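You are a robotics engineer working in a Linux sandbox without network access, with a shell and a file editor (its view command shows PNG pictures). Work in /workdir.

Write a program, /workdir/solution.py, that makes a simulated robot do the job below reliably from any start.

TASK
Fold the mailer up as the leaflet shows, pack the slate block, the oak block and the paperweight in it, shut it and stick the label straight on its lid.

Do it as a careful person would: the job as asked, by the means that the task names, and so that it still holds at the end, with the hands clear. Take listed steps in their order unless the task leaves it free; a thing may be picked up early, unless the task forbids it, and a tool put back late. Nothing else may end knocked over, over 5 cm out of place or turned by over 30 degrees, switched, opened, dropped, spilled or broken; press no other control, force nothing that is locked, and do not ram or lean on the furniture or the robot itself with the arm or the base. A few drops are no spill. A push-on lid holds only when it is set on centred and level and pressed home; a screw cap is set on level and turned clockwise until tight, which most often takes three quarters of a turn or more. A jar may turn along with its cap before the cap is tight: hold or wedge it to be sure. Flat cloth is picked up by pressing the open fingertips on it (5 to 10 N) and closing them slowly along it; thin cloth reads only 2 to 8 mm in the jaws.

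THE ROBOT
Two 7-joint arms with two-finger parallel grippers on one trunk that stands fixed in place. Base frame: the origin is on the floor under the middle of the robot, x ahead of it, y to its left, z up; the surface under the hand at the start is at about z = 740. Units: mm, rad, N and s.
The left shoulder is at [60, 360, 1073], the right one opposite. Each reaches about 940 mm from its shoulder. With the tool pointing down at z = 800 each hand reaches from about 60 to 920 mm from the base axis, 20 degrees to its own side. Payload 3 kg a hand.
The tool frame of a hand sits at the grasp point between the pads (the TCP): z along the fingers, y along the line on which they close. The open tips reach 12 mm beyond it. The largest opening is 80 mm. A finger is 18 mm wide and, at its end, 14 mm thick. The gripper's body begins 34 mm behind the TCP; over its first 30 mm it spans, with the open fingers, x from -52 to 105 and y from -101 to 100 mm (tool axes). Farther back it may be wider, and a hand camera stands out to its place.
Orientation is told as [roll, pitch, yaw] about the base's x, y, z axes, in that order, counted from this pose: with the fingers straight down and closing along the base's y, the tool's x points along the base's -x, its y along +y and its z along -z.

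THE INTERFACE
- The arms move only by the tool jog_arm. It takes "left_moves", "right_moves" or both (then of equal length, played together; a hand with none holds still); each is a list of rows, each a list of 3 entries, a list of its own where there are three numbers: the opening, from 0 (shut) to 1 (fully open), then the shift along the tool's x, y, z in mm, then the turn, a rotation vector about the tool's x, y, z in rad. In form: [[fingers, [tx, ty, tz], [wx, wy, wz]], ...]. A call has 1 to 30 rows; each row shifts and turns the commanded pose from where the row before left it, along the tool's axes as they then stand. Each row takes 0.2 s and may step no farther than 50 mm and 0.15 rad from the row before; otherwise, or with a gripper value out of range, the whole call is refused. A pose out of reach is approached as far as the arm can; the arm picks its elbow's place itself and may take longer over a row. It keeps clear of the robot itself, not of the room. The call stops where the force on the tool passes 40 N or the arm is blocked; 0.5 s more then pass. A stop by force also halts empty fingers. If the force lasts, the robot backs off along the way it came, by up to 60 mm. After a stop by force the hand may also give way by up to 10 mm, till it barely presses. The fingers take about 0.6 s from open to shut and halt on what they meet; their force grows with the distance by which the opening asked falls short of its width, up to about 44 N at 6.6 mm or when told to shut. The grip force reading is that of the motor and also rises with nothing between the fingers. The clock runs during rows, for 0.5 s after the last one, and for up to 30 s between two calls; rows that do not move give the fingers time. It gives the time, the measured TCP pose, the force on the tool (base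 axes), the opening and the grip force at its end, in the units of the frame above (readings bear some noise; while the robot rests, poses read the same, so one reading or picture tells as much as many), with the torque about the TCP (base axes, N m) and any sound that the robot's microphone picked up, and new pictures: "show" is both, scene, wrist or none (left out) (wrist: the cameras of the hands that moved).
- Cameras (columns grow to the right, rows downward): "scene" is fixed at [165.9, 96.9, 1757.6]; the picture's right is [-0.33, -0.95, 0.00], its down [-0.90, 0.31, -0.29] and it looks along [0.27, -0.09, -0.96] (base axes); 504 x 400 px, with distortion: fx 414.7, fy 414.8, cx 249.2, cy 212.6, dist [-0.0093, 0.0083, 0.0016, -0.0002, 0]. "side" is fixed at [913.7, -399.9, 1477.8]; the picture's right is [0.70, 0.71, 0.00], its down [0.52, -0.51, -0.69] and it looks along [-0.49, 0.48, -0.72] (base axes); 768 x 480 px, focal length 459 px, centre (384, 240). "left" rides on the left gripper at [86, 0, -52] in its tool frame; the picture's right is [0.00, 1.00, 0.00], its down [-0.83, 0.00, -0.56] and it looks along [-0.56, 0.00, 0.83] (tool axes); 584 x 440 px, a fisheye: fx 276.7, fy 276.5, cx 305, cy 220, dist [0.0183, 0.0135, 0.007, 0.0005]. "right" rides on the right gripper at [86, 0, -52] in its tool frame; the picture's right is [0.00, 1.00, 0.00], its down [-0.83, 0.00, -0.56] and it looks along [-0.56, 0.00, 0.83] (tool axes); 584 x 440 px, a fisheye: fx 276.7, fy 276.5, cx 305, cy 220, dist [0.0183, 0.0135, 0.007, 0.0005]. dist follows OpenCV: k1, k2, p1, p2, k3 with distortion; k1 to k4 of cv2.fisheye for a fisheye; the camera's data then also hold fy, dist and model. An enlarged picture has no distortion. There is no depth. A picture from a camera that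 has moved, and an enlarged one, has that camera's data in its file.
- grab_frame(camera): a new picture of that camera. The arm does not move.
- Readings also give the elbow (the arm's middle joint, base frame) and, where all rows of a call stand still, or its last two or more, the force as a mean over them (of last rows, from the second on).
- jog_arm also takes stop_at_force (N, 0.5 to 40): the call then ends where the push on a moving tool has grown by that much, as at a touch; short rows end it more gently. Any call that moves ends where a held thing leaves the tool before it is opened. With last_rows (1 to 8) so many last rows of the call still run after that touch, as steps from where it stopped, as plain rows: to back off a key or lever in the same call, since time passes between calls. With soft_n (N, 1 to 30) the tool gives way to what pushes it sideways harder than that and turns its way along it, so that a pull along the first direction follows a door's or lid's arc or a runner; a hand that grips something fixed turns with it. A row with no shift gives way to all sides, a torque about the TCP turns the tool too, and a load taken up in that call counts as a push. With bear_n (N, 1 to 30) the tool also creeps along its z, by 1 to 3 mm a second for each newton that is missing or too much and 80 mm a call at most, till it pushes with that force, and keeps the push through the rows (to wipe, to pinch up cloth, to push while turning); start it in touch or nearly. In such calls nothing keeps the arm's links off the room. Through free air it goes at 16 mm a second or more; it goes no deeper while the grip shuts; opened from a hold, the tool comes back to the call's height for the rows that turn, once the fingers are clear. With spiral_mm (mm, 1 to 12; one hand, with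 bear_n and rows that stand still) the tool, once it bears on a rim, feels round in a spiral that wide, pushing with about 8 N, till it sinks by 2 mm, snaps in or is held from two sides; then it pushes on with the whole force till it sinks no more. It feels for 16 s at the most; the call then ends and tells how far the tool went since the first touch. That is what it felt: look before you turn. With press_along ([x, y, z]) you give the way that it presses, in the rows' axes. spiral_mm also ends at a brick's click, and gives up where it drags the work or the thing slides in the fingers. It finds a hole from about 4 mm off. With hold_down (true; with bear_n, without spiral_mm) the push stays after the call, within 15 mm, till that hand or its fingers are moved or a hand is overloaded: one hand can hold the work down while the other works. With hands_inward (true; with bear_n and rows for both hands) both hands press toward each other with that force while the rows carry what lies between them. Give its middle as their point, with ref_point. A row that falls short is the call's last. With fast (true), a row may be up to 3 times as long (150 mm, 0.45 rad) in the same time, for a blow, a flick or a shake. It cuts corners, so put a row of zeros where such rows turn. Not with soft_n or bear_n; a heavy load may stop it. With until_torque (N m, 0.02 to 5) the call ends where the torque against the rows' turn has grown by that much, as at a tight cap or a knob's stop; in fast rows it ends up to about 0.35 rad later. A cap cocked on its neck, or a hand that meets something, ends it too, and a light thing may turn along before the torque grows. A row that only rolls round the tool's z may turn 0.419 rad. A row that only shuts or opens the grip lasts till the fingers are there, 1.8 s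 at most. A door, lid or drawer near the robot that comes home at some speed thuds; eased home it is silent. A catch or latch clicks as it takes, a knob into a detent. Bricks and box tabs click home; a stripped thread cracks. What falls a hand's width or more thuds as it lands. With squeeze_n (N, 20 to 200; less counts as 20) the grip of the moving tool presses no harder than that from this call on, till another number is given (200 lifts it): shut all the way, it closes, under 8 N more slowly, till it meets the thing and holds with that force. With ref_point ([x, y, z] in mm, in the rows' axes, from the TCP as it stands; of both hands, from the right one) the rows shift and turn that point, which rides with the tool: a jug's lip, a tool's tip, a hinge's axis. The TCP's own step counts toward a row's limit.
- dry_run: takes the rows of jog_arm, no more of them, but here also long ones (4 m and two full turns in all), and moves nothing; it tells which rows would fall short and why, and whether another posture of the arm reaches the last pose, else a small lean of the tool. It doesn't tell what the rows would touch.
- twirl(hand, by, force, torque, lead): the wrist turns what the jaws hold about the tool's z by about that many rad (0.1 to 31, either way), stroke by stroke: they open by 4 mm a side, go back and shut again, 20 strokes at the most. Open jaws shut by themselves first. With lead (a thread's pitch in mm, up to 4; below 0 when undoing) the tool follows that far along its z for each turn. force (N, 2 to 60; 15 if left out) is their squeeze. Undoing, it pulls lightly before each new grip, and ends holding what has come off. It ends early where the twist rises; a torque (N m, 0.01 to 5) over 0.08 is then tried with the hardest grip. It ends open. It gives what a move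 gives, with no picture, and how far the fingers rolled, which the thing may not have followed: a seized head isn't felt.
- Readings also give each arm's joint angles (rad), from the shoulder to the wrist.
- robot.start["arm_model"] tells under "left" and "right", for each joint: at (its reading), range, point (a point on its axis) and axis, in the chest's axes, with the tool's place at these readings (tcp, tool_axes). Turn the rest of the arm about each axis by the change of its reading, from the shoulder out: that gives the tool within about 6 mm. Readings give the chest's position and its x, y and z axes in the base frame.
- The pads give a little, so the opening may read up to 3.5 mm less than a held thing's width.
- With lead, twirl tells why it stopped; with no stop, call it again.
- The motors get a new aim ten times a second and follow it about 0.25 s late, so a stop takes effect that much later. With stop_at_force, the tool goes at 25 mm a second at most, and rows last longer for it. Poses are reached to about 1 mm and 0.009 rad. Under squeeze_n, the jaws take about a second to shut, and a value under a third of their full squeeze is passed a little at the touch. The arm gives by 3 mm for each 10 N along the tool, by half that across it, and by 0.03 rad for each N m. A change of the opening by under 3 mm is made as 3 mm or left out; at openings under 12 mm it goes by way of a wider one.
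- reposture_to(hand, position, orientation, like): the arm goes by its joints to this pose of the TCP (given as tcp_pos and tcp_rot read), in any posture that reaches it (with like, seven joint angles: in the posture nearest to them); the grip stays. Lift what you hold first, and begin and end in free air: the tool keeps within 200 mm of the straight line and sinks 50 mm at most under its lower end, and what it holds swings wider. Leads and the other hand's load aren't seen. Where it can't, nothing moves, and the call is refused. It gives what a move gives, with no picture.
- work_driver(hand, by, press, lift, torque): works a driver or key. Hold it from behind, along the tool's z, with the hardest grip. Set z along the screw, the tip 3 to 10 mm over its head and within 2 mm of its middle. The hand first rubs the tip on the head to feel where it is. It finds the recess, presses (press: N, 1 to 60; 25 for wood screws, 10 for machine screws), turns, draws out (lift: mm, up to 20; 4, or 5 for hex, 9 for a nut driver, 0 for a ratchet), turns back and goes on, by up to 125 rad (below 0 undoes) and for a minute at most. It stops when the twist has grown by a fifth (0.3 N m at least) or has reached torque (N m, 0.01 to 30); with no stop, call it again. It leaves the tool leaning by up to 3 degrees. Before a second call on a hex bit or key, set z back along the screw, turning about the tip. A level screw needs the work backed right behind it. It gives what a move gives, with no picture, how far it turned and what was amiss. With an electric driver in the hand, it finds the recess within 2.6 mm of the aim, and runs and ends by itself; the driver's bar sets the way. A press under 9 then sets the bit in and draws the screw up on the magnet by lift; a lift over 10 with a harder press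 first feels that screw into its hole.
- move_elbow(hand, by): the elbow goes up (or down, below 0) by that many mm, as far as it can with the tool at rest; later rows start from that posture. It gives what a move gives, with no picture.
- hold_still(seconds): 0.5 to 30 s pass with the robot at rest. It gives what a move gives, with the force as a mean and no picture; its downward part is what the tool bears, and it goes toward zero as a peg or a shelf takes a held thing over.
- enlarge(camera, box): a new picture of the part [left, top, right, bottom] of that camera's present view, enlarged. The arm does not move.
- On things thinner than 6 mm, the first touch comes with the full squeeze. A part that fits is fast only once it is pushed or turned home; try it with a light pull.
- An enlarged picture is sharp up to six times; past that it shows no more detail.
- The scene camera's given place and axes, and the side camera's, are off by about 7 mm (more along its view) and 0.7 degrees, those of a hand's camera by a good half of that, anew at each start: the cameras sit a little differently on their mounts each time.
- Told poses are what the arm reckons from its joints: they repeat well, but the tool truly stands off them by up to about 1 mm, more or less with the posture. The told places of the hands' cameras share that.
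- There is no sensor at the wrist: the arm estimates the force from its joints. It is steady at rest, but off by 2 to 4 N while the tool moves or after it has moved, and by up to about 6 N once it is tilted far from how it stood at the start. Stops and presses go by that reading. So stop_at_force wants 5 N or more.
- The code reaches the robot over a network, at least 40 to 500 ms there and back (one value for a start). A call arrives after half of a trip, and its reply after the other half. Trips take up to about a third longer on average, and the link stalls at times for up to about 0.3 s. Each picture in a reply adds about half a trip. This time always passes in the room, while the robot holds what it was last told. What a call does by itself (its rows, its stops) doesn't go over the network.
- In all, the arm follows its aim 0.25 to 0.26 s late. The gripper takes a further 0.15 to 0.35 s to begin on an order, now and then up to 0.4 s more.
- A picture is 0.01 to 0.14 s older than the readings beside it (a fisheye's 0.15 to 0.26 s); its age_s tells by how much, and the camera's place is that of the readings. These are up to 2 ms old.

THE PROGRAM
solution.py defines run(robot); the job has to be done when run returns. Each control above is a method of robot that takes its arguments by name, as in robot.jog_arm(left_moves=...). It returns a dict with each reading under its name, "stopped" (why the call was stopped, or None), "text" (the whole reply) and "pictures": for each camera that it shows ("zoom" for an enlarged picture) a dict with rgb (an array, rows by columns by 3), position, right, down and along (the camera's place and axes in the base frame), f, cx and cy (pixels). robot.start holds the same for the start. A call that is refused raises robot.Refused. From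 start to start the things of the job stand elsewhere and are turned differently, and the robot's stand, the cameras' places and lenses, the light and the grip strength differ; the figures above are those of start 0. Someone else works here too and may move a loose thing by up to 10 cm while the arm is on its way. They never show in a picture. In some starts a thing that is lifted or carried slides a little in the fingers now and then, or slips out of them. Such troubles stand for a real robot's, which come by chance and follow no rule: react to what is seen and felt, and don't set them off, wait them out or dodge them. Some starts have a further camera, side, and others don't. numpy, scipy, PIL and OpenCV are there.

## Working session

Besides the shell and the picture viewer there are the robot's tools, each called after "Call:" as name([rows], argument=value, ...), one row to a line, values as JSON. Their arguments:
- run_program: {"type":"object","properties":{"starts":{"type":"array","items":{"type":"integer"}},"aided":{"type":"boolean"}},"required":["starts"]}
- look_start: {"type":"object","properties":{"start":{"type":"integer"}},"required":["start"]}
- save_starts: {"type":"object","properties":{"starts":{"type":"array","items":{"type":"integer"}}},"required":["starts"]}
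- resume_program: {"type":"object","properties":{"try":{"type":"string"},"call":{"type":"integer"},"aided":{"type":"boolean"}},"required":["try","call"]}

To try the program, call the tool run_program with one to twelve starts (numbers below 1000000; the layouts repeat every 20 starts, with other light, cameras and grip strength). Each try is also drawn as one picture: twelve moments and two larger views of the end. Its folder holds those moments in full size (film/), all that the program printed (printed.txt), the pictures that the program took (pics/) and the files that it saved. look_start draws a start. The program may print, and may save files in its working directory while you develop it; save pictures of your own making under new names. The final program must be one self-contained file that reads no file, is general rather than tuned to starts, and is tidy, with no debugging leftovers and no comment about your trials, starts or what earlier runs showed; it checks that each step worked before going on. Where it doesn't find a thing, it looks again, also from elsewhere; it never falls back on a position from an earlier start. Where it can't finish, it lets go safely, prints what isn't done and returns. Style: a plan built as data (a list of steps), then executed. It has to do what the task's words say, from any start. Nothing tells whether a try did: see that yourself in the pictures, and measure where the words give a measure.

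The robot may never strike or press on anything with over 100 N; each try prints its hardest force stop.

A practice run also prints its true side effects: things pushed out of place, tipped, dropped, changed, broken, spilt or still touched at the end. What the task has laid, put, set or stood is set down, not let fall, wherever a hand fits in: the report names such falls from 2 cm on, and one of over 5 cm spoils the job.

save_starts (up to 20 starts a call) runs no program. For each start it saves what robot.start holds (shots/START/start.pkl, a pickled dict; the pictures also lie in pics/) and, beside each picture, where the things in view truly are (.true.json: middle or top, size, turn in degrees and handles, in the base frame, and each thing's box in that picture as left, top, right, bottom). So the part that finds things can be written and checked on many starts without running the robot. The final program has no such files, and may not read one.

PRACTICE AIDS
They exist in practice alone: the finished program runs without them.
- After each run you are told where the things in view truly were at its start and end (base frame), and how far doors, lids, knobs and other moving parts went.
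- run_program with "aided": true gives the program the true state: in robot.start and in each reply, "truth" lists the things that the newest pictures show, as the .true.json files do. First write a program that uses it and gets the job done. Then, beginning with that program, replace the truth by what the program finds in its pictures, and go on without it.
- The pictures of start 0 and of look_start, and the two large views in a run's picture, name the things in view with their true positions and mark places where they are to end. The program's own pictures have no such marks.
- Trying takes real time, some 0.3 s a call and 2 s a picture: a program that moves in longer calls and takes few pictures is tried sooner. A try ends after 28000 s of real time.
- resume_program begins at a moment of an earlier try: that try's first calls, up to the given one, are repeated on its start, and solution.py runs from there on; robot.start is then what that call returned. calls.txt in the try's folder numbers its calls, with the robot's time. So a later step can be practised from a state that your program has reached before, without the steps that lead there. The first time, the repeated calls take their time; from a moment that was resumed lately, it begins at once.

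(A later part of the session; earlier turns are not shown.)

Call:
run_program(starts=[121,122,123,124,125,126,127,128,130,132,133,134], aided=true)

```text
start 121: the simulator could not run this start; take another

start 122: the program ran to its end; ended at 1348 s after 649 calls; force stops 0; side effects: none; picture: runs/090_start122/film.png
truly, at the start (base frame, mm): mailer middle [471.0, 0.0, 741.0], turned -68.0 degrees; slate block middle [669.0, -121.0, 748.0], turned -83.0 degrees; mailer inside top [475.0, 2.0, 743.0], turned -68.0 degrees; oak block middle [579.0, -265.0, 748.0], turned 3.0 degrees; paperweight middle [421.0, -274.0, 749.0], turned -80.0 degrees; label middle [689.0, 335.0, 815.0], turned -80.0 degrees; mailer left lid wing middle [586.0, 162.0, 741.0], turned to 0.0 degrees (shut 90.0, open 0.0); mailer left back ear middle [506.0, 136.0, 741.0], turned to 0.0 degrees (shut 90.0, open 0.0); mailer right inner wall middle [547.0, -185.0, 741.0], turned to -0.0 degrees (shut 90.0, open 0.0); mailer right wall top middle [533.0, -152.0, 741.0], turned to -0.0 degrees (shut 90.0, open 0.0); mailer lid middle [627.0, 64.0, 741.0], turned to -0.0 degrees (shut 90.0, open 0.0); polishing cloth middle [485.0, -504.0, 861.0], its own corners [[386.0, -397.0, 861.0], [375.0, -591.0, 861.0], [572.0, -604.0, 862.0], [583.0, -410.0, 862.0]], 100% lying open; mailer right outer wall middle [519.0, -117.0, 741.0], turned to -0.0 degrees (shut 90.0, open 0.0); mailer left outer wall middle [423.0, 118.0, 741.0], turned to -0.0 degrees (shut 90.0, open 0.0); mailer left wall top middle [409.0, 152.0, 741.0], turned to -0.0 degrees (shut 90.0, open 0.0); mailer back wall middle [550.0, 32.0, 741.0], turned to -0.0 degrees (shut 90.0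, open 0.0)
truly, at the end (base frame, mm): mailer middle [498.0, 61.0, 741.0], turned -84.0 degrees; slate block middle [489.0, 113.0, 751.0], turned -174.0 degrees; mailer inside top [502.0, 61.0, 743.0], turned -84.0 degrees; oak block middle [492.0, 73.0, 751.0], turned 6.0 degrees; paperweight middle [498.0, 25.0, 752.0], turned -174.0 degrees; label middle [502.0, 46.0, 808.0], turned -83.0 degrees; polishing cloth middle [485.0, -504.0, 861.0], its own corners [[386.0, -397.0, 861.0], [375.0, -591.0, 861.0], [572.0, -604.0, 862.0], [583.0, -410.0, 862.0]], 100% lying open; mailer left wall top middle [488.0, 151.0, 808.0], turned to 90.6 degrees (shut 90.0, open 0.0); mailer left outer wall middle [487.0, 154.0, 775.0], turned to 89.6 degrees (shut 90.0, open 0.0); mailer left lid wing middle [490.0, 144.0, 782.0], turned to 88.1 degrees (shut 90.0, open 0.0); mailer left front ear middle [459.0, 147.0, 774.0], turned to 89.5 degrees (shut 90.0, open 0.0); mailer left inner wall middle [488.0, 147.0, 776.0], turned to 89.8 degrees (shut 90.0, open 0.0); mailer left back ear middle [516.0, 154.0, 773.0], turned to 89.5 degrees (shut 90.0, open 0.0); silver polish tin lid middle [655.0, -500.0, 879.0], turned -90.0 degrees; silver polish tin middle [655.0, -500.0, 870.0], turned -90.0 degrees; mailer lid middle [498.0, 61.0, 806.0], turned to 91.5 degrees (shut 90.0, open 0.0)
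truly, parts that move: mailer left lid wing turns from 90 (shut) to 0 (open) degrees: 0 at the start, -5.4 to 90.3 on the way, 88.1 at the end; mailer left back ear turns from 90 (shut) to 0 (open) degrees: 0 at the start, -6.7 to 161.3 on the way, 89.5 at the end; mailer right inner wall turns from 90 (shut) to 0 (open) degrees: -0 at the start, -0 to 110.7 on the way, 89.7 at the end; mailer right wall top turns from 90 (shut) to 0 (open) degrees: -0 at the start, -0 to 94.9 on the way, 90.7 at the end; mailer lid turns from 90 (shut) to 0 (open) degrees: -0 at the start, -4.7 to 91.5 on the way, 91.5 at the end; mailer right outer wall turns from 90 (shut) to 0 (open) degrees: -0 at the start, -0.1 to 90.4 on the way, 89.6 at the end; mailer left outer wall turns from 90 (shut) to 0 (open) degrees: -0 at the start, -1.2 to 90.5 on the way, 89.6 at the end; mailer left wall top turns from 90 (shut) to 0 (open) degrees: -0 at the start, -0.6 to 99 on the way, 90.6 at the end

start 123: the program ran to its end; ended at 1455 s after 733 calls; force stops 0; side effects: none; picture: runs/090_start123/film.png
truly, at the start (base frame, mm): mailer middle [644.0, 215.0, 741.0], turned -35.0 degrees; slate block middle [705.0, -178.0, 748.0], turned -93.0 degrees; mailer inside top [646.0, 218.0, 743.0], turned -35.0 degrees; oak block middle [508.0, 22.0, 748.0], turned 2.0 degrees; paperweight middle [458.0, -54.0, 749.0], turned 125.0 degrees; label middle [565.0, 516.0, 815.0], turned -92.0 degrees; label feeder middle [606.0, 515.0, 777.0], turned -92.0 degrees; mailer left back ear middle [599.0, 348.0, 741.0], turned to 0.0 degrees (shut 90.0, open 0.0); mailer left lid wing middle [653.0, 414.0, 741.0], turned to 0.0 degrees (shut 90.0, open 0.0); silver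 polish tin lid middle [655.0, -400.0, 879.0], turned -90.0 degrees; mailer left inner wall middle [480.0, 329.0, 741.0], turned to -0.0 degrees (shut 90.0, open 0.0); mailer left wall top middle [510.0, 309.0, 741.0], turned to -0.0 degrees (shut 90.0, open 0.0); silver polish tin middle [655.0, -400.0, 870.0], turned -90.0 degrees; mailer left outer wall middle [540.0, 288.0, 741.0], turned to -0.0 degrees (shut 90.0, open 0.0); polishing cloth middle [485.0, -404.0, 861.0], its own corners [[386.0, -297.0, 861.0], [375.0, -491.0, 861.0], [572.0, -504.0, 862.0], [583.0, -310.0, 862.0]], 100% lying open; mailer right front ear middle [689.0, 82.0, 741.0], turned to -0.0 degrees (shut 90.0, open 0.0)
truly, at the end (base frame, mm): mailer middle [498.0, 128.0, 741.0], turned -75.0 degrees; slate block middle [481.0, 176.0, 751.0], turned 14.0 degrees; mailer inside top [502.0, 129.0, 743.0], turned -75.0 degrees; oak block middle [490.0, 137.0, 751.0], turned -166.0 degrees; paperweight middle [502.0, 90.0, 752.0], turned -165.0 degrees; label middle [503.0, 112.0, 808.0], turned -76.0 degrees; polishing cloth middle [485.0, -404.0, 861.0], its own corners [[386.0, -297.0, 861.0], [375.0, -491.0, 861.0], [572.0, -504.0, 862.0], [583.0, -310.0, 862.0]], 100% lying open; mailer left wall top middle [475.0, 215.0, 808.0], turned to 91.2 degrees (shut 90.0, open 0.0); mailer left lid wing middle [479.0, 209.0, 782.0], turned to 88.1 degrees (shut 90.0, open 0.0); mailer left outer wall middle [475.0, 219.0, 775.0], turned to 89.6 degrees (shut 90.0, open 0.0); silver polish tin lid middle [655.0, -400.0, 879.0], turned -90.0 degrees; mailer left inner wall middle [476.0, 212.0, 776.0], turned to 89.2 degrees (shut 90.0, open 0.0); mailer left front ear middle [447.0, 208.0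, 774.0], turned to 89.5 degrees (shut 90.0, open 0.0); mailer left back ear middle [503.0, 222.0, 773.0], turned to 89.5 degrees (shut 90.0, open 0.0); silver polish tin middle [655.0, -400.0, 870.0], turned -90.0 degrees; battery middle [478.0, -561.0, 891.0], turned -90.0 degrees
truly, parts that move: mailer left back ear turns from 90 (shut) to 0 (open) degrees: 0 at the start, -5.9 to 161.8 on the way, 89.5 at the end; mailer left lid wing turns from 90 (shut) to 0 (open) degrees: 0 at the start, -1.3 to 92 on the way, 88.1 at the end; mailer left inner wall turns from 90 (shut) to 0 (open) degrees: -0 at the start, -0 to 110.1 on the way, 89.2 at the end; mailer left wall top turns from 90 (shut) to 0 (open) degrees: -0 at the start, -0.6 to 98.9 on the way, 91.2 at the end; mailer left outer wall turns from 90 (shut) to 0 (open) degrees: -0 at the start, -0.8 to 90.5 on the way, 89.6 at the end; mailer right front ear turns from 90 (shut) to 0 (open) degrees: -0 at the start, -3.9 to 159.2 on the way, 89.5 at the end; mailer left front ear turns from 90 (shut) to 0 (open) degrees: -0 at the start, -3.9 to 160.5 on the way, 89.5 at the end; mailer front wall turns from 90 (shut) to 0 (open) degrees: 0 at the start, 0 to 136.7 on the way, 89.2 at the end

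start 124: the program ran to its end; ended at 1471 s after 758 calls; force stops 0; side effects: none; picture: runs/090_start124/film.png
truly, at the start (base frame, mm): mailer middle [358.0, 77.0, 741.0], turned -74.0 degrees; slate block middle [545.0, -211.0, 748.0], turned -137.0 degrees; mailer inside top [361.0, 78.0, 743.0], turned -74.0 degrees; oak block middle [641.0, -278.0, 748.0], turned 62.0 degrees; paperweight middle [608.0, -115.0, 749.0], turned -73.0 degrees; label middle [566.0, 387.0, 815.0], turned -122.0 degrees; lamp plug middle [690.0, -460.0, 932.0], turned 0.0 degrees; silver polish tin lid middle [555.0, -500.0, 879.0], turned -90.0 degrees; silver polish tin middle [555.0, -500.0, 870.0], turned -90.0 degrees; mailer left lid wing middle [489.0, 226.0, 741.0], turned to 0.0 degrees (shut 90.0, open 0.0); mailer lid middle [519.0, 124.0, 741.0], turned to -0.0 degrees (shut 90.0, open 0.0); mailer tuck flap middle [596.0, 146.0, 741.0], turned to -0.0 degrees (shut 90.0, open 0.0); mailer left back ear middle [406.0, 208.0, 741.0], turned to 0.0 degrees (shut 90.0, open 0.0); mailer back wall middle [439.0, 101.0, 741.0], turned to -0.0 degrees (shut 90.0, open 0.0); label feeder middle [600.0, 366.0, 777.0], turned -122.0 degrees; mailer right lid wing middle [549.0, 21.0, 741.0], turned to 0.0 degrees (shut 90.0, open 0.0)
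truly, at the end (base frame, mm): mailer middle [446.0, 31.0, 741.0], turned -86.0 degrees; slate block middle [435.0, 83.0, 751.0], turned 4.0 degrees; mailer inside top [450.0, 31.0, 743.0], turned -86.0 degrees; oak block middle [438.0, 44.0, 751.0], turned -176.0 degrees; paperweight middle [443.0, -5.0, 752.0], turned -177.0 degrees; label middle [451.0, 17.0, 808.0], turned -87.0 degrees; polishing cloth middle [385.0, -504.0, 861.0], its own corners [[286.0, -397.0, 861.0], [275.0, -591.0, 861.0], [472.0, -604.0, 862.0], [483.0, -410.0, 862.0]], 100% lying open; silver polish tin lid middle [555.0, -500.0, 879.0], turned -90.0 degrees; silver polish tin middle [555.0, -500.0, 870.0], turned -90.0 degrees; mailer left wall top middle [441.0, 121.0, 808.0], turned to 92.0 degrees (shut 90.0, open 0.0); label feeder middle [609.0, 361.0, 777.0], turned -122.0 degrees; lamp plug middle [690.0, -460.0, 932.0], turned 0.0 degrees; mailer right wall top middle [452.0, -59.0, 808.0], turned to 92.4 degrees (shut 90.0, open 0.0); mailer left outer wall middle [441.0, 124.0, 775.0], turned to 89.6 degrees (shut 90.0, open 0.0); mailer left lid wing middle [443.0, 114.0, 782.0], turned to 88.1 degrees (shut 90.0, open 0.0); mailer left inner wall middle [441.0, 118.0, 776.0], turned to 88.3 degrees (shut 90.0, open 0.0)
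truly, parts that move: mailer left lid wing turns from 90 (shut) to 0 (open) degrees: 0 at the start, -1.3 to 89.9 on the way, 88.1 at the end; mailer lid turns from 90 (shut) to 0 (open) degrees: -0 at the start, -4.9 to 91.5 on the way, 91.5 at the end; mailer tuck flap turns from 90 (shut) to 0 (open) degrees: -0 at the start, -0.2 to 117.2 on the way, 88.1 at the end; mailer left back ear turns from 90 (shut) to 0 (open) degrees: 0 at the start, -1.2 to 161.1 on the way, 89.5 at the end; mailer back wall turns from 90 (shut) to 0 (open) degrees: -0 at the start, -0.2 to 91.2 on the way, 91.1 at the end; mailer right lid wing turns from 90 (shut) to 0 (open) degrees: 0 at the start, -7.6 to 92.8 on the way, 88.1 at the end; mailer right inner wall turns from 90 (shut) to 0 (open) degrees: -0 at the start, -0 to 109.6 on the way, 88 at the end; mailer left wall top turns from 90 (shut) to 0 (open) degrees: -0 at the start, -0.1 to 99 on the way, 92 at the end

start 125: the program ran to its end; ended at 935 s after 503 calls; force stops 7, the hardest at 54 N; side effects: none; picture: runs/090_start125/film.png
truly, at the start (base frame, mm): mailer middle [543.0, 164.0, 741.0], turned -99.0 degrees; slate block middle [696.0, -118.0, 748.0], turned -97.0 degrees; mailer inside top [547.0, 164.0, 743.0], turned -99.0 degrees; oak block middle [619.0, -36.0, 748.0], turned -175.0 degrees; paperweight middle [474.0, -141.0, 749.0], turned 60.0 degrees; label middle [720.0, 420.0, 815.0], turned -122.0 degrees; mailer left front ear middle [479.0, 289.0, 741.0], turned to -0.0 degrees (shut 90.0, open 0.0); mailer left outer wall middle [564.0, 290.0, 741.0], turned to -0.0 degrees (shut 90.0, open 0.0); mailer left wall top middle [570.0, 326.0, 741.0], turned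 to -0.0 degrees (shut 90.0, open 0.0); mailer left inner wall middle [576.0, 361.0, 741.0], turned to -0.0 degrees (shut 90.0, open 0.0); silver polish tin lid middle [655.0, -450.0, 879.0], turned -90.0 degrees; mailer front wall middle [459.0, 178.0, 741.0], turned to 0.0 degrees (shut 90.0, open 0.0); silver polish tin middle [655.0, -450.0, 870.0], turned -90.0 degrees; lamp plug middle [790.0, -410.0, 932.0], turned 0.0 degrees; mailer left back ear middle [644.0, 262.0, 741.0], turned to 0.0 degrees (shut 90.0, open 0.0); polishing cloth middle [485.0, -454.0, 861.0], its own corners [[386.0, -347.0, 861.0], [375.0, -541.0, 861.0], [572.0, -554.0, 862.0], [583.0, -360.0, 862.0]], 100% lying open
truly, at the end (base frame, mm): mailer middle [503.0, 83.0, 741.0], turned -89.0 degrees; slate block middle [696.0, -118.0, 748.0], turned -97.0 degrees; mailer inside top [507.0, 83.0, 743.0], turned -89.0 degrees; oak block middle [630.0, -201.0, 748.0], turned -180.0 degrees; paperweight middle [758.0, -199.0, 749.0], turned 0.0 degrees; label middle [720.0, 420.0, 815.0], turned -122.0 degrees; polishing cloth middle [485.0, -454.0, 861.0], its own corners [[386.0, -347.0, 861.0], [375.0, -541.0, 861.0], [572.0, -554.0, 862.0], [583.0, -360.0, 862.0]], 100% lying open; mailer left lid wing middle [571.0, 191.0, 857.0], turned to -0.0 degrees (shut 90.0, open 0.0); mailer tuck flap middle [585.0, 85.0, 936.0], turned to 0.3 degrees (shut 90.0, open 0.0); mailer left front ear middle [445.0, 194.0, 773.0], turned to -0.6 degrees (shut 90.0, open 0.0); mailer left inner wall middle [499.0, 283.0, 742.0], turned to 0.3 degrees (shut 90.0, open 0.0); silver polish tin lid middle [655.0, -450.0, 879.0], turned -90.0 degrees; mailer left wall top middle [500.0, 247.0, 742.0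], turned to -0.3 degrees (shut 90.0, open 0.0); silver polish tin middle [655.0, -450.0, 870.0], turned -90.0 degrees; mailer left back ear middle [558.0, 197.0, 773.0], turned to -0.9 degrees (shut 90.0, open 0.0); mailer lid middle [573.0, 84.0, 857.0], turned to 1.1 degrees (shut 90.0, open 0.0)
truly, parts that move: mailer left front ear turns from 90 (shut) to 0 (open) degrees: -0 at the start, -10.3 to -0 on the way, -0.6 at the end; mailer left outer wall turns from 90 (shut) to 0 (open) degrees: -0 at the start, -0 to 2.7 on the way, 0.1 at the end; mailer left wall top turns from 90 (shut) to 0 (open) degrees: -0 at the start, -0.6 to 1.3 on the way, -0.3 at the end; mailer left inner wall turns from 90 (shut) to 0 (open) degrees: -0 at the start, -0 to 1 on the way, 0.3 at the end; mailer front wall turns from 90 (shut) to 0 (open) degrees: 0 at the start, 0 to 140 on the way, 82.3 at the end; mailer left back ear turns from 90 (shut) to 0 (open) degrees: 0 at the start, -6.5 to 0 on the way, -0.9 at the end; mailer right inner wall turns from 90 (shut) to 0 (open) degrees: -0 at the start, -0 to 109.5 on the way, 63.5 at the end; mailer right wall top turns from 90 (shut) to 0 (open) degrees: -0 at the start, -0 to 89 on the way, 48.8 at the end
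Stopped: could not roll the right side in. Not done: roll the right side in, fold the left ears in, raise the left side, roll the left side in, pack the slate block, pack the oak block, pack the paperweight, crease the tuck, crease the lid, crease the left wing, crease the right wing, put the wings in, shut the lid, lay the label on, press the label down

start 126: the program ran to its end; ended at 1827 s after 951 calls; force stops 1, the hardest at 40 N; side effects: none; picture: runs/090_start126/film.png
truly, at the start (base frame, mm): mailer middle [562.0, 141.0, 741.0], turned -55.0 degrees; slate block middle [675.0, -180.0, 748.0], turned -86.0 degrees; mailer inside top [565.0, 143.0, 743.0], turned -55.0 degrees; oak block middle [784.0, -316.0, 748.0], turned -102.0 degrees; paperweight middle [612.0, -241.0, 749.0], turned -172.0 degrees; label middle [742.0, 436.0, 815.0], turned -100.0 degrees; mailer left back ear middle [566.0, 281.0, 741.0], turned to 0.0 degrees (shut 90.0, open 0.0); mailer left lid wing middle [638.0, 324.0, 741.0], turned to 0.0 degrees (shut 90.0, open 0.0); mailer left outer wall middle [489.0, 245.0, 741.0], turned to -0.0 degrees (shut 90.0, open 0.0); mailer back wall middle [631.0, 190.0, 741.0], turned to -0.0 degrees (shut 90.0, open 0.0); mailer left wall top middle [468.0, 275.0, 741.0], turned to -0.0 degrees (shut 90.0, open 0.0); mailer lid middle [700.0, 237.0, 741.0], turned to -0.0 degrees (shut 90.0, open 0.0); polishing cloth middle [485.0, -504.0, 861.0], its own corners [[386.0, -397.0, 861.0], [375.0, -591.0, 861.0], [572.0, -604.0, 862.0], [583.0, -410.0, 862.0]], 100% lying open; silver polish tin lid middle [655.0, -500.0, 879.0], turned -90.0 degrees; mailer left inner wall middle [447.0, 304.0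, 741.0], turned to -0.0 degrees (shut 90.0, open 0.0); silver polish tin middle [655.0, -500.0, 870.0], turned -90.0 degrees
truly, at the end (base frame, mm): mailer middle [506.0, 41.0, 741.0], turned -90.0 degrees; slate block middle [705.0, -194.0, 748.0], turned -179.0 degrees; mailer inside top [510.0, 41.0, 743.0], turned -90.0 degrees; oak block middle [784.0, -316.0, 748.0], turned -102.0 degrees; paperweight middle [612.0, -241.0, 749.0], turned -172.0 degrees; label middle [742.0, 436.0, 815.0], turned -100.0 degrees; mailer left lid wing middle [557.0, 147.0, 858.0], turned to 0.0 degrees (shut 90.0, open 0.0); polishing cloth middle [485.0, -504.0, 861.0], its own corners [[386.0, -397.0, 861.0], [375.0, -591.0, 861.0], [572.0, -604.0, 862.0], [583.0, -410.0, 862.0]], 100% lying open; mailer right lid wing middle [555.0, -66.0, 858.0], turned to 0.1 degrees (shut 90.0, open 0.0); mailer tuck flap middle [556.0, 40.0, 938.0], turned to -1.4 degrees (shut 90.0, open 0.0); mailer left front ear middle [455.0, 154.0, 774.0], turned to -0.3 degrees (shut 90.0, open 0.0); mailer left inner wall middle [508.0, 241.0, 742.0], turned to -0.1 degrees (shut 90.0, open 0.0); mailer left wall top middle [507.0, 205.0, 742.0], turned to -0.1 degrees (shut 90.0, open 0.0); mailer left back ear middle [558.0, 153.0, 774.0], turned to -0.4 degrees (shut 90.0, open 0.0); mailer right wall top middle [505.0, -49.0, 808.0], turned to 91.8 degrees (shut 90.0, open 0.0); silver polish tin lid middle [655.0, -500.0, 879.0], turned -90.0 degrees
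truly, parts that move: mailer left back ear turns from 90 (shut) to 0 (open) degrees: 0 at the start, -1.2 to 0.1 on the way, -0.4 at the end; mailer left lid wing turns from 90 (shut) to 0 (open) degrees: 0 at the start, 0 to 0 on the way, 0 at the end; mailer left outer wall turns from 90 (shut) to 0 (open) degrees: -0 at the start, -0 to 0.7 on the way, 0.4 at the end; mailer back wall turns from 90 (shut) to 0 (open) degrees: -0 at the start, -0.2 to 90.9 on the way, 90.3 at the end; mailer left wall top turns from 90 (shut) to 0 (open) degrees: -0 at the start, -0.1 to -0 on the way, -0.1 at the end; mailer lid turns from 90 (shut) to 0 (open) degrees: -0 at the start, -0.9 to 13.1 on the way, 0.5 at the end; mailer left inner wall turns from 90 (shut) to 0 (open) degrees: -0 at the start, -0.1 to -0 on the way, -0.1 at the end; mailer right front ear turns from 90 (shut) to 0 (open) degrees: -0 at the start, -9.5 to 158.6 on the way, 89.5 at the end
Stopped: could not roll the right side in. Not done: roll the right side in, fold the left ears in, raise the left side, roll the left side in, pack the slate block, pack the oak block, pack the paperweight, crease the tuck, crease the lid, crease the left wing, crease the right wing, put the wings in, shut the lid, lay the label on, press the label down

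start 127: the program ran to its end; ended at 1480 s after 696 calls; force stops 0; side effects: none; picture: runs/090_start127/film.png
truly, at the start (base frame, mm): mailer middle [611.0, 207.0, 742.0], turned -100.0 degrees; slate block middle [701.0, -182.0, 748.0], turned -124.0 degrees; mailer inside top [615.0, 207.0, 743.0], turned -100.0 degrees; oak block middle [681.0, -299.0, 748.0], turned -125.0 degrees; paperweight middle [767.0, -47.0, 749.0], turned -128.0 degrees; label middle [755.0, 388.0, 815.0], turned -102.0 degrees; mailer left front ear middle [548.0, 333.0, 742.0], turned to -0.0 degrees (shut 90.0, open 0.0); mailer left outer wall middle [633.0, 332.0, 742.0], turned to -0.0 degrees (shut 90.0, open 0.0); mailer left wall top middle [639.0, 369.0, 742.0], turned to 0.0 degrees (shut 90.0, open 0.0); mailer left inner wall middle [645.0, 404.0, 741.0], turned to 0.0 degrees (shut 90.0, open 0.0); mailer left back ear middle [713.0, 304.0, 742.0], turned to 0.0 degrees (shut 90.0, open 0.0); mailer front wall middle [527.0, 222.0, 742.0], turned to 0.0 degrees (shut 90.0, open 0.0); label feeder middle [795.0, 380.0, 777.0], turned -102.0 degrees; mailer back wall middle [695.0, 193.0, 742.0], turned to -0.0 degrees (shut 90.0, open 0.0); silver polish tin lid middle [755.0, -500.0, 879.0], turned -90.0 degrees; polishing cloth middle [585.0, -505.0, 861.0], its own corners [[486.0, -397.0, 861.0], [475.0, -591.0, 861.0], [672.0, -604.0, 862.0], [683.0, -410.0, 862.0]], 100% lying open
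truly, at the end (base frame, mm): mailer middle [515.0, 42.0, 741.0], turned -84.0 degrees; slate block middle [506.0, 94.0, 751.0], turned 7.0 degrees; mailer inside top [519.0, 43.0, 743.0], turned -84.0 degrees; oak block middle [508.0, 55.0, 751.0], turned 6.0 degrees; paperweight middle [514.0, 7.0, 752.0], turned 6.0 degrees; label middle [520.0, 27.0, 808.0], turned -84.0 degrees; mailer left wall top middle [505.0, 132.0, 808.0], turned to 92.9 degrees (shut 90.0, open 0.0); polishing cloth middle [585.0, -505.0, 861.0], its own corners [[486.0, -397.0, 861.0], [475.0, -591.0, 861.0], [672.0, -604.0, 862.0], [683.0, -410.0, 862.0]], 100% lying open; mailer left front ear middle [476.0, 129.0, 774.0], turned to 89.5 degrees (shut 90.0, open 0.0); mailer left outer wall middle [504.0, 135.0, 775.0], turned to 89.6 degrees (shut 90.0, open 0.0); mailer left lid wing middle [507.0, 125.0, 782.0], turned to 88.1 degrees (shut 90.0, open 0.0); mailer left inner wall middle [505.0, 129.0, 776.0], turned to 87.5 degrees (shut 90.0, open 0.0); mailer left back ear middle [533.0, 135.0, 773.0], turned to 89.5 degrees (shut 90.0, open 0.0); mailer right wall top middle [525.0, -47.0, 808.0], turned to 93.1 degrees (shut 90.0, open 0.0); mailer right front ear middle [496.0, -50.0, 774.0], turned to 89.5 degrees (shut 90.0, open 0.0); mailer right outer wall middle [525.0, -51.0, 775.0], turned to 89.6 degrees (shut 90.0, open 0.0)
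truly, parts that move: mailer left front ear turns from 90 (shut) to 0 (open) degrees: -0 at the start, -11.2 to 160.9 on the way, 89.5 at the end; mailer left outer wall turns from 90 (shut) to 0 (open) degrees: -0 at the start, -0.6 to 90.5 on the way, 89.6 at the end; mailer left wall top turns from 90 (shut) to 0 (open) degrees: 0 at the start, -0.6 to 99 on the way, 92.9 at the end; mailer left inner wall turns from 90 (shut) to 0 (open) degrees: 0 at the start, 0 to 109.6 on the way, 87.5 at the end; mailer left back ear turns from 90 (shut) to 0 (open) degrees: 0 at the start, -6 to 160.9 on the way, 89.5 at the end; mailer front wall turns from 90 (shut) to 0 (open) degrees: 0 at the start, 0 to 140.4 on the way, 89.3 at the end; mailer back wall turns from 90 (shut) to 0 (open) degrees: -0 at the start, -0.2 to 91.2 on the way, 91.1 at the end; mailer right front ear turns from 90 (shut) to 0 (open) degrees: -0 at the start, -11.2 to 157.5 on the way, 89.5 at the end

start 128: the program ran to its end; ended at 1360 s after 693 calls; force stops 0; side effects: none; picture: runs/090_start128/film.png
truly, at the start (base frame, mm): mailer middle [555.0, 78.0, 741.0], turned -90.0 degrees; slate block middle [777.0, -94.0, 748.0], turned -9.0 degrees; mailer inside top [559.0, 78.0, 743.0], turned -90.0 degrees; oak block middle [777.0, -162.0, 748.0], turned 4.0 degrees; paperweight middle [607.0, -241.0, 749.0], turned -11.0 degrees; label middle [692.0, 383.0, 815.0], turned -107.0 degrees; mailer left inner wall middle [557.0, 278.0, 741.0], turned to -0.0 degrees (shut 90.0, open 0.0); mailer left wall top middle [556.0, 242.0, 741.0], turned to -0.0 degrees (shut 90.0, open 0.0); label feeder middle [731.0, 371.0, 777.0], turned -107.0 degrees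; mailer right inner wall middle [554.0, -122.0, 741.0], turned to -0.0 degrees (shut 90.0, open 0.0); mailer left back ear middle [640.0, 190.0, 741.0], turned to 0.0 degrees (shut 90.0, open 0.0); mailer left outer wall middle [556.0, 205.0, 741.0], turned to -0.0 degrees (shut 90.0, open 0.0); mailer right wall top middle [554.0, -86.0, 741.0], turned to -0.0 degrees (shut 90.0, open 0.0); mailer right outer wall middle [554.0, -49.0, 741.0], turned to -0.0 degrees (shut 90.0, open 0.0); mailer left lid wing middle [724.0, 183.0, 741.0], turned to 0.0 degrees (shut 90.0, open 0.0); mailer right front ear middle [471.0, -34.0, 741.0], turned to -0.0 degrees (shut 90.0, open 0.0)
truly, at the end (base frame, mm): mailer middle [474.0, 27.0, 741.0], turned -89.0 degrees; slate block middle [465.0, 79.0, 751.0], turned 1.0 degrees; mailer inside top [478.0, 27.0, 743.0], turned -89.0 degrees; oak block middle [466.0, 39.0, 751.0], turned 1.0 degrees; paperweight middle [471.0, -9.0, 752.0], turned -179.0 degrees; label middle [476.0, 11.0, 808.0], turned -89.0 degrees; polishing cloth middle [485.0, -504.0, 861.0], its own corners [[386.0, -397.0, 861.0], [375.0, -591.0, 861.0], [572.0, -604.0, 862.0], [583.0, -410.0, 862.0]], 100% lying open; mailer left wall top middle [472.0, 117.0, 808.0], turned to 93.1 degrees (shut 90.0, open 0.0); mailer right wall top middle [475.0, -63.0, 808.0], turned to 93.3 degrees (shut 90.0, open 0.0); mailer left outer wall middle [472.0, 120.0, 775.0], turned to 89.6 degrees (shut 90.0, open 0.0); mailer left front ear middle [443.0, 116.0, 774.0], turned to 89.5 degrees (shut 90.0, open 0.0); mailer left lid wing middle [474.0, 110.0, 782.0], turned to 88.1 degrees (shut 90.0, open 0.0); mailer left inner wall middle [472.0, 114.0, 775.0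], turned to 87.3 degrees (shut 90.0, open 0.0); silver polish tin lid middle [655.0, -500.0, 879.0], turned -90.0 degrees; mailer left back ear middle [500.0, 117.0, 773.0], turned to 89.5 degrees (shut 90.0, open 0.0); silver polish tin middle [655.0, -500.0, 870.0], turned -90.0 degrees
truly, parts that move: mailer left inner wall turns from 90 (shut) to 0 (open) degrees: -0 at the start, -0 to 110.2 on the way, 87.3 at the end; mailer left wall top turns from 90 (shut) to 0 (open) degrees: -0 at the start, -0.5 to 98.7 on the way, 93.1 at the end; mailer right inner wall turns from 90 (shut) to 0 (open) degrees: -0 at the start, -0 to 109.9 on the way, 87.1 at the end; mailer left back ear turns from 90 (shut) to 0 (open) degrees: 0 at the start, -6 to 160.8 on the way, 89.5 at the end; mailer left outer wall turns from 90 (shut) to 0 (open) degrees: -0 at the start, -0.9 to 90.5 on the way, 89.6 at the end; mailer right wall top turns from 90 (shut) to 0 (open) degrees: -0 at the start, -0 to 95 on the way, 93.3 at the end; mailer right outer wall turns from 90 (shut) to 0 (open) degrees: -0 at the start, -0 to 90.4 on the way, 89.6 at the end; mailer left lid wing turns from 90 (shut) to 0 (open) degrees: 0 at the start, -5.9 to 90.8 on the way, 88.1 at the end

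start 130: the program ran to its end; ended at 1239 s after 649 calls; force stops 0; side effects: none; picture: runs/090_start130/film.png
truly, at the start (base frame, mm): mailer middle [387.0, 94.0, 741.0], turned -128.0 degrees; slate block middle [683.0, -136.0, 748.0], turned 97.0 degrees; mailer inside top [390.0, 92.0, 743.0], turned -128.0 degrees; oak block middle [537.0, -265.0, 748.0], turned 153.0 degrees; paperweight middle [552.0, -171.0, 749.0], turned 69.0 degrees; label middle [622.0, 342.0, 815.0], turned -64.0 degrees; mailer left inner wall middle [509.0, 252.0, 741.0], turned to -0.0 degrees (shut 90.0, open 0.0); mailer left wall top middle [487.0, 223.0, 741.0], turned to -0.0 degrees (shut 90.0, open 0.0); mailer left outer wall middle [464.0, 194.0, 741.0], turned to -0.0 degrees (shut 90.0, open 0.0); mailer left front ear middle [390.0, 234.0, 741.0], turned to -0.0 degrees (shut 90.0, open 0.0); label feeder middle [658.0, 359.0, 777.0], turned -64.0 degrees; mailer left back ear middle [522.0, 132.0, 741.0], turned to 0.0 degrees (shut 90.0, open 0.0); silver polish tin lid middle [555.0, -500.0, 879.0], turned -90.0 degrees; silver polish tin middle [555.0, -500.0, 870.0], turned -90.0 degrees; polishing cloth middle [385.0, -504.0, 861.0], its own corners [[286.0, -397.0, 861.0], [275.0, -591.0, 861.0], [472.0, -604.0, 862.0], [483.0, -410.0, 862.0]], 100% lying open; lamp plug middle [690.0, -460.0, 932.0], turned 0.0 degrees
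truly, at the end (base frame, mm): mailer middle [462.0, 69.0, 741.0], turned -88.0 degrees; slate block middle [454.0, 120.0, 751.0], turned -178.0 degrees; mailer inside top [466.0, 69.0, 743.0], turned -88.0 degrees; oak block middle [455.0, 80.0, 751.0], turned -178.0 degrees; paperweight middle [458.0, 32.0, 752.0], turned 2.0 degrees; label middle [445.0, 51.0, 808.0], turned -89.0 degrees; polishing cloth middle [385.0, -504.0, 861.0], its own corners [[286.0, -397.0, 861.0], [275.0, -591.0, 861.0], [472.0, -604.0, 862.0], [483.0, -410.0, 862.0]], 100% lying open; mailer left wall top middle [459.0, 159.0, 808.0], turned to 93.5 degrees (shut 90.0, open 0.0); silver polish tin lid middle [555.0, -500.0, 879.0], turned -90.0 degrees; silver polish tin middle [555.0, -500.0, 870.0], turned -90.0 degrees; mailer left outer wall middle [459.0, 162.0, 775.0], turned to 89.6 degrees (shut 90.0, open 0.0); mailer left lid wing middle [461.0, 151.0, 782.0], turned to 89.1 degrees (shut 90.0, open 0.0); mailer left front ear middle [430.0, 158.0, 774.0], turned to 89.5 degrees (shut 90.0, open 0.0); mailer left inner wall middle [459.0, 155.0, 775.0], turned to 85.8 degrees (shut 90.0, open 0.0); mailer left back ear middle [487.0, 160.0, 773.0], turned to 89.5 degrees (shut 90.0, open 0.0); lamp plug middle [690.0, -460.0, 932.0], turned 0.0 degrees
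truly, parts that move: mailer left inner wall turns from 90 (shut) to 0 (open) degrees: -0 at the start, -0.1 to 108.3 on the way, 85.8 at the end; mailer left wall top turns from 90 (shut) to 0 (open) degrees: -0 at the start, -0.2 to 99.1 on the way, 93.5 at the end; mailer left outer wall turns from 90 (shut) to 0 (open) degrees: -0 at the start, -1.3 to 90.5 on the way, 89.6 at the end; mailer left front ear turns from 90 (shut) to 0 (open) degrees: -0 at the start, -11.4 to 161 on the way, 89.5 at the end; mailer left back ear turns from 90 (shut) to 0 (open) degrees: 0 at the start, -1.2 to 161.2 on the way, 89.5 at the end; mailer right lid wing turns from 90 (shut) to 0 (open) degrees: 0 at the start, -8.2 to 90.1 on the way, 88.1 at the end; mailer right back ear turns from 90 (shut) to 0 (open) degrees: 0 at the start, -6.1 to 144.9 on the way, 89.5 at the end; mailer tuck flap turns from 90 (shut) to 0 (open) degrees: -0 at the start, -0 to 117.9 on the way, 88.1 at the end

start 132: the program ran to its end; ended at 631 s after 290 calls; force stops 1, the hardest at 40 N; side effects: none; picture: runs/090_start132/film.png
truly, at the start (base frame, mm): mailer middle [484.0, 141.0, 741.0], turned -129.0 degrees; slate block middle [701.0, -135.0, 748.0], turned 49.0 degrees; mailer inside top [487.0, 138.0, 743.0], turned -129.0 degrees; oak block middle [595.0, -157.0, 748.0], turned -124.0 degrees; paperweight middle [792.0, -147.0, 749.0], turned -95.0 degrees; label middle [695.0, 438.0, 815.0], turned -115.0 degrees; mailer left front ear middle [489.0, 281.0, 741.0], turned to -0.0 degrees (shut 90.0, open 0.0); mailer front wall middle [418.0, 194.0, 741.0], turned to 0.0 degrees (shut 90.0, open 0.0); mailer left outer wall middle [563.0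, 240.0, 741.0], turned to -0.0 degrees (shut 90.0, open 0.0); mailer left wall top middle [586.0, 269.0, 741.0], turned to -0.0 degrees (shut 90.0, open 0.0); mailer left inner wall middle [608.0, 297.0, 741.0], turned to -0.0 degrees (shut 90.0, open 0.0); mailer left back ear middle [620.0, 177.0, 741.0], turned to 0.0 degrees (shut 90.0, open 0.0); mailer back wall middle [551.0, 88.0, 741.0], turned to -0.0 degrees (shut 90.0, open 0.0); mailer right front ear middle [349.0, 105.0, 741.0], turned to -0.0 degrees (shut 90.0, open 0.0); mailer right outer wall middle [405.0, 41.0, 741.0], turned to -0.0 degrees (shut 90.0, open 0.0); mailer right back ear middle [479.0, 1.0, 741.0], turned to 0.0 degrees (shut 90.0, open 0.0)
truly, at the end (base frame, mm): mailer middle [399.0, -285.0, 741.0], turned 1.0 degrees; slate block middle [779.0, -245.0, 748.0], turned 0.0 degrees; mailer inside top [399.0, -281.0, 743.0], turned 1.0 degrees; oak block middle [604.0, -221.0, 748.0], turned -180.0 degrees; paperweight middle [792.0, -147.0, 749.0], turned -95.0 degrees; label middle [695.0, 438.0, 815.0], turned -115.0 degrees; mailer tuck flap middle [397.0, -168.0, 927.0], turned to 0.5 degrees (shut 90.0, open 0.0); mailer lid middle [397.0, -194.0, 852.0], turned to -0.6 degrees (shut 90.0, open 0.0); mailer right lid wing middle [504.0, -192.0, 851.0], turned to -1.2 degrees (shut 90.0, open 0.0); mailer right inner wall middle [503.0, -282.0, 810.0], turned to 65.8 degrees (shut 90.0, open 0.0); mailer left lid wing middle [291.0, -197.0, 851.0], turned to -0.1 degrees (shut 90.0, open 0.0); mailer right wall top middle [535.0, -282.0, 797.0], turned to 46.7 degrees (shut 90.0, open 0.0); mailer right back ear middle [489.0, -242.0, 779.0], turned to 86.4 degrees (shut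 90.0, open 0.0); mailer right front ear middle [491.0, -317.0, 777.0], turned to 87.4 degrees (shut 90.0, open 0.0); mailer front wall middle [400.0, -341.0, 774.0], turned to 81.4 degrees (shut 90.0, open 0.0); mailer back wall middle [398.0, -222.0, 773.0], turned to 70.9 degrees (shut 90.0, open 0.0)
truly, parts that move: mailer left front ear turns from 90 (shut) to 0 (open) degrees: -0 at the start, -10.1 to -0 on the way, -0.7 at the end; mailer front wall turns from 90 (shut) to 0 (open) degrees: 0 at the start, 0 to 139.9 on the way, 81.4 at the end; mailer left outer wall turns from 90 (shut) to 0 (open) degrees: -0 at the start, -0 to 2.7 on the way, 0.4 at the end; mailer left wall top turns from 90 (shut) to 0 (open) degrees: -0 at the start, -0.6 to 1.5 on the way, -0.4 at the end; mailer left inner wall turns from 90 (shut) to 0 (open) degrees: -0 at the start, -0 to 1.1 on the way, 0.6 at the end; mailer left back ear turns from 90 (shut) to 0 (open) degrees: 0 at the start, -6.5 to 0.1 on the way, -1 at the end; mailer back wall turns from 90 (shut) to 0 (open) degrees: -0 at the start, -0.2 to 89.5 on the way, 70.9 at the end; mailer right front ear turns from 90 (shut) to 0 (open) degrees: -0 at the start, -10.1 to 158.2 on the way, 87.4 at the end
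Stopped: found no safe way to roll the right side in. Not done: roll the right side in, fold the left ears in, raise the left side, roll the left side in, pack the slate block, pack the oak block, pack the paperweight, crease the tuck, crease the lid, crease the left wing, crease the right wing, put the wings in, shut the lid, lay the label on, press the label down

start 133: the program ran to its end; ended at 1559 s after 767 calls; force stops 0; side effects: none; picture: runs/090_start133/film.png
truly, at the start (base frame, mm): mailer middle [459.0, 174.0, 741.0], turned 150.0 degrees; slate block middle [719.0, -74.0, 748.0], turned 42.0 degrees; mailer inside top [457.0, 171.0, 743.0], turned 150.0 degrees; oak block middle [639.0, -233.0, 748.0], turned 38.0 degrees; paperweight middle [542.0, -131.0, 749.0], turned -57.0 degrees; label middle [643.0, 427.0, 815.0], turned -67.0 degrees; mailer left lid wing middle [466.0, -25.0, 741.0], turned to 0.0 degrees (shut 90.0, open 0.0); mailer front wall middle [502.0, 247.0, 741.0], turned to 0.0 degrees (shut 90.0, open 0.0); mailer left back ear middle [514.0, 45.0, 741.0], turned to 0.0 degrees (shut 90.0, open 0.0); mailer right front ear middle [404.0, 303.0, 741.0], turned to -0.0 degrees (shut 90.0, open 0.0); mailer right outer wall middle [349.0, 238.0, 741.0], turned to -0.0 degrees (shut 90.0, open 0.0); mailer right wall top middle [318.0, 257.0, 741.0], turned to -0.0 degrees (shut 90.0, open 0.0); mailer tuck flap middle [333.0, -40.0, 741.0], turned to -0.0 degrees (shut 90.0, open 0.0); mailer back wall middle [416.0, 101.0, 741.0], turned to -0.0 degrees (shut 90.0, open 0.0); mailer lid middle [373.0, 29.0, 741.0], turned to -0.0 degrees (shut 90.0, open 0.0); mailer left front ear middle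 [598.0, 189.0, 741.0], turned to -0.0 degrees (shut 90.0, open 0.0)
truly, at the end (base frame, mm): mailer middle [484.0, 120.0, 741.0], turned -88.0 degrees; slate block middle [477.0, 172.0, 751.0], turned 2.0 degrees; mailer inside top [488.0, 120.0, 743.0], turned -88.0 degrees; oak block middle [480.0, 132.0, 751.0], turned 2.0 degrees; paperweight middle [480.0, 83.0, 752.0], turned 3.0 degrees; label middle [487.0, 104.0, 808.0], turned -88.0 degrees; polishing cloth middle [435.0, -454.0, 861.0], its own corners [[336.0, -347.0, 861.0], [325.0, -541.0, 861.0], [522.0, -554.0, 862.0], [533.0, -360.0, 862.0]], 100% lying open; mailer left wall top middle [481.0, 210.0, 809.0], turned to 90.1 degrees (shut 90.0, open 0.0); silver polish tin lid middle [605.0, -450.0, 879.0], turned -90.0 degrees; silver polish tin middle [605.0, -450.0, 870.0], turned -90.0 degrees; mailer left lid wing middle [483.0, 203.0, 782.0], turned to 88.1 degrees (shut 90.0, open 0.0); mailer left front ear middle [452.0, 209.0, 774.0], turned to 89.5 degrees (shut 90.0, open 0.0); mailer left outer wall middle [481.0, 214.0, 775.0], turned to 89.6 degrees (shut 90.0, open 0.0); mailer left inner wall middle [481.0, 207.0, 776.0], turned to 90.3 degrees (shut 90.0, open 0.0); mailer left back ear middle [509.0, 211.0, 773.0], turned to 89.5 degrees (shut 90.0, open 0.0); mailer lid middle [485.0, 120.0, 806.0], turned to 91.5 degrees (shut 90.0, open 0.0)
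truly, parts that move: mailer left lid wing turns from 90 (shut) to 0 (open) degrees: 0 at the start, -5.2 to 89.3 on the way, 88.1 at the end; mailer front wall turns from 90 (shut) to 0 (open) degrees: 0 at the start, 0 to 139.6 on the way, 89.3 at the end; mailer left back ear turns from 90 (shut) to 0 (open) degrees: 0 at the start, -6.7 to 161.1 on the way, 89.5 at the end; mailer right front ear turns from 90 (shut) to 0 (open) degrees: -0 at the start, -9.5 to 157.2 on the way, 89.5 at the end; mailer right outer wall turns from 90 (shut) to 0 (open) degrees: -0 at the start, -0 to 90.4 on the way, 89.6 at the end; mailer right wall top turns from 90 (shut) to 0 (open) degrees: -0 at the start, -0 to 95 on the way, 90.4 at the end; mailer tuck flap turns from 90 (shut) to 0 (open) degrees: -0 at the start, -1 to 126.8 on the way, 88.1 at the end; mailer back wall turns from 90 (shut) to 0 (open) degrees: -0 at the start, -0.2 to 91.2 on the way, 91.1 at the end

start 134: the program ran to its end; ended at 924 s after 469 calls; force stops 1, the hardest at 40 N; side effects: none; picture: runs/090_start134/film.png
truly, at the start (base frame, mm): mailer middle [364.0, 50.0, 741.0], turned -78.0 degrees; slate block middle [692.0, -154.0, 748.0], turned 94.0 degrees; mailer inside top [368.0, 51.0, 743.0], turned -78.0 degrees; oak block middle [603.0, -119.0, 748.0], turned -155.0 degrees; paperweight middle [684.0, 31.0, 749.0], turned 82.0 degrees; label middle [430.0, 490.0, 815.0], turned -124.0 degrees; label feeder middle [463.0, 468.0, 777.0], turned -124.0 degrees; mailer right back ear middle [469.0, -42.0, 741.0], turned to 0.0 degrees (shut 90.0, open 0.0); mailer right lid wing middle [551.0, -18.0, 741.0], turned to 0.0 degrees (shut 90.0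, open 0.0); mailer right inner wall middle [406.0, -145.0, 741.0], turned to -0.0 degrees (shut 90.0, open 0.0); mailer right wall top middle [399.0, -110.0, 741.0], turned to -0.0 degrees (shut 90.0, open 0.0); mailer right outer wall middle [391.0, -74.0, 741.0], turned to -0.0 degrees (shut 90.0, open 0.0); silver polish tin lid middle [555.0, -450.0, 879.0], turned -90.0 degrees; silver polish tin middle [555.0, -450.0, 870.0], turned -90.0 degrees; mailer lid middle [529.0, 86.0, 741.0], turned to -0.0 degrees (shut 90.0, open 0.0); mailer back wall middle [447.0, 68.0, 741.0], turned to -0.0 degrees (shut 90.0, open 0.0)
truly, at the end (base frame, mm): mailer middle [460.0, 81.0, 741.0], turned -90.0 degrees; slate block middle [456.0, 118.0, 751.0], turned 0.0 degrees; mailer inside top [464.0, 81.0, 743.0], turned -90.0 degrees; oak block middle [605.0, -195.0, 748.0], turned 180.0 degrees; paperweight middle [684.0, 31.0, 749.0], turned 82.0 degrees; label middle [430.0, 490.0, 815.0], turned -124.0 degrees; mailer left lid wing middle [513.0, 187.0, 858.0], turned to 0.0 degrees (shut 90.0, open 0.0); polishing cloth middle [385.0, -454.0, 861.0], its own corners [[286.0, -347.0, 861.0], [275.0, -541.0, 861.0], [472.0, -554.0, 862.0], [483.0, -360.0, 862.0]], 100% lying open; silver polish tin lid middle [555.0, -450.0, 879.0], turned -90.0 degrees; silver polish tin middle [555.0, -450.0, 870.0], turned -90.0 degrees; mailer tuck flap middle [514.0, 81.0, 938.0], turned to -0.2 degrees (shut 90.0, open 0.0); mailer left wall top middle [460.0, 171.0, 808.0], turned to 91.9 degrees (shut 90.0, open 0.0); label feeder middle [463.0, 468.0, 777.0], turned -124.0 degrees; mailer left outer wall middle [460.0, 174.0, 775.0], turned to 89.6 degrees (shut 90.0,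 open 0.0); mailer left front ear middle [431.0, 171.0, 774.0], turned to 89.4 degrees (shut 90.0, open 0.0); mailer lid middle [513.0, 81.0, 858.0], turned to -0.1 degrees (shut 90.0, open 0.0)
truly, parts that move: mailer right back ear turns from 90 (shut) to 0 (open) degrees: 0 at the start, -4.1 to 146.1 on the way, 89.4 at the end; mailer right lid wing turns from 90 (shut) to 0 (open) degrees: 0 at the start, -1 to 0 on the way, -0.8 at the end; mailer right inner wall turns from 90 (shut) to 0 (open) degrees: -0 at the start, -0 to 111.8 on the way, 88.1 at the end; mailer right wall top turns from 90 (shut) to 0 (open) degrees: -0 at the start, -0.7 to 92.7 on the way, 91.3 at the end; mailer right outer wall turns from 90 (shut) to 0 (open) degrees: -0 at the start, -0 to 90.4 on the way, 89.6 at the end; mailer lid turns from 90 (shut) to 0 (open) degrees: -0 at the start, -0.1 to 12.8 on the way, -0.1 at the end; mailer back wall turns from 90 (shut) to 0 (open) degrees: -0 at the start, -0.2 to 90 on the way, 89.4 at the end; mailer left inner wall turns from 90 (shut) to 0 (open) degrees: -0 at the start, -0.1 to 109.4 on the way, 87.5 at the end
Stopped: found no safe way to pack the slate block. Not done: pack the slate block, pack the oak block, pack the paperweight, crease the tuck, crease the lid, crease the left wing, crease the right wing, put the wings in, shut the lid, lay the label on, press the label down
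```

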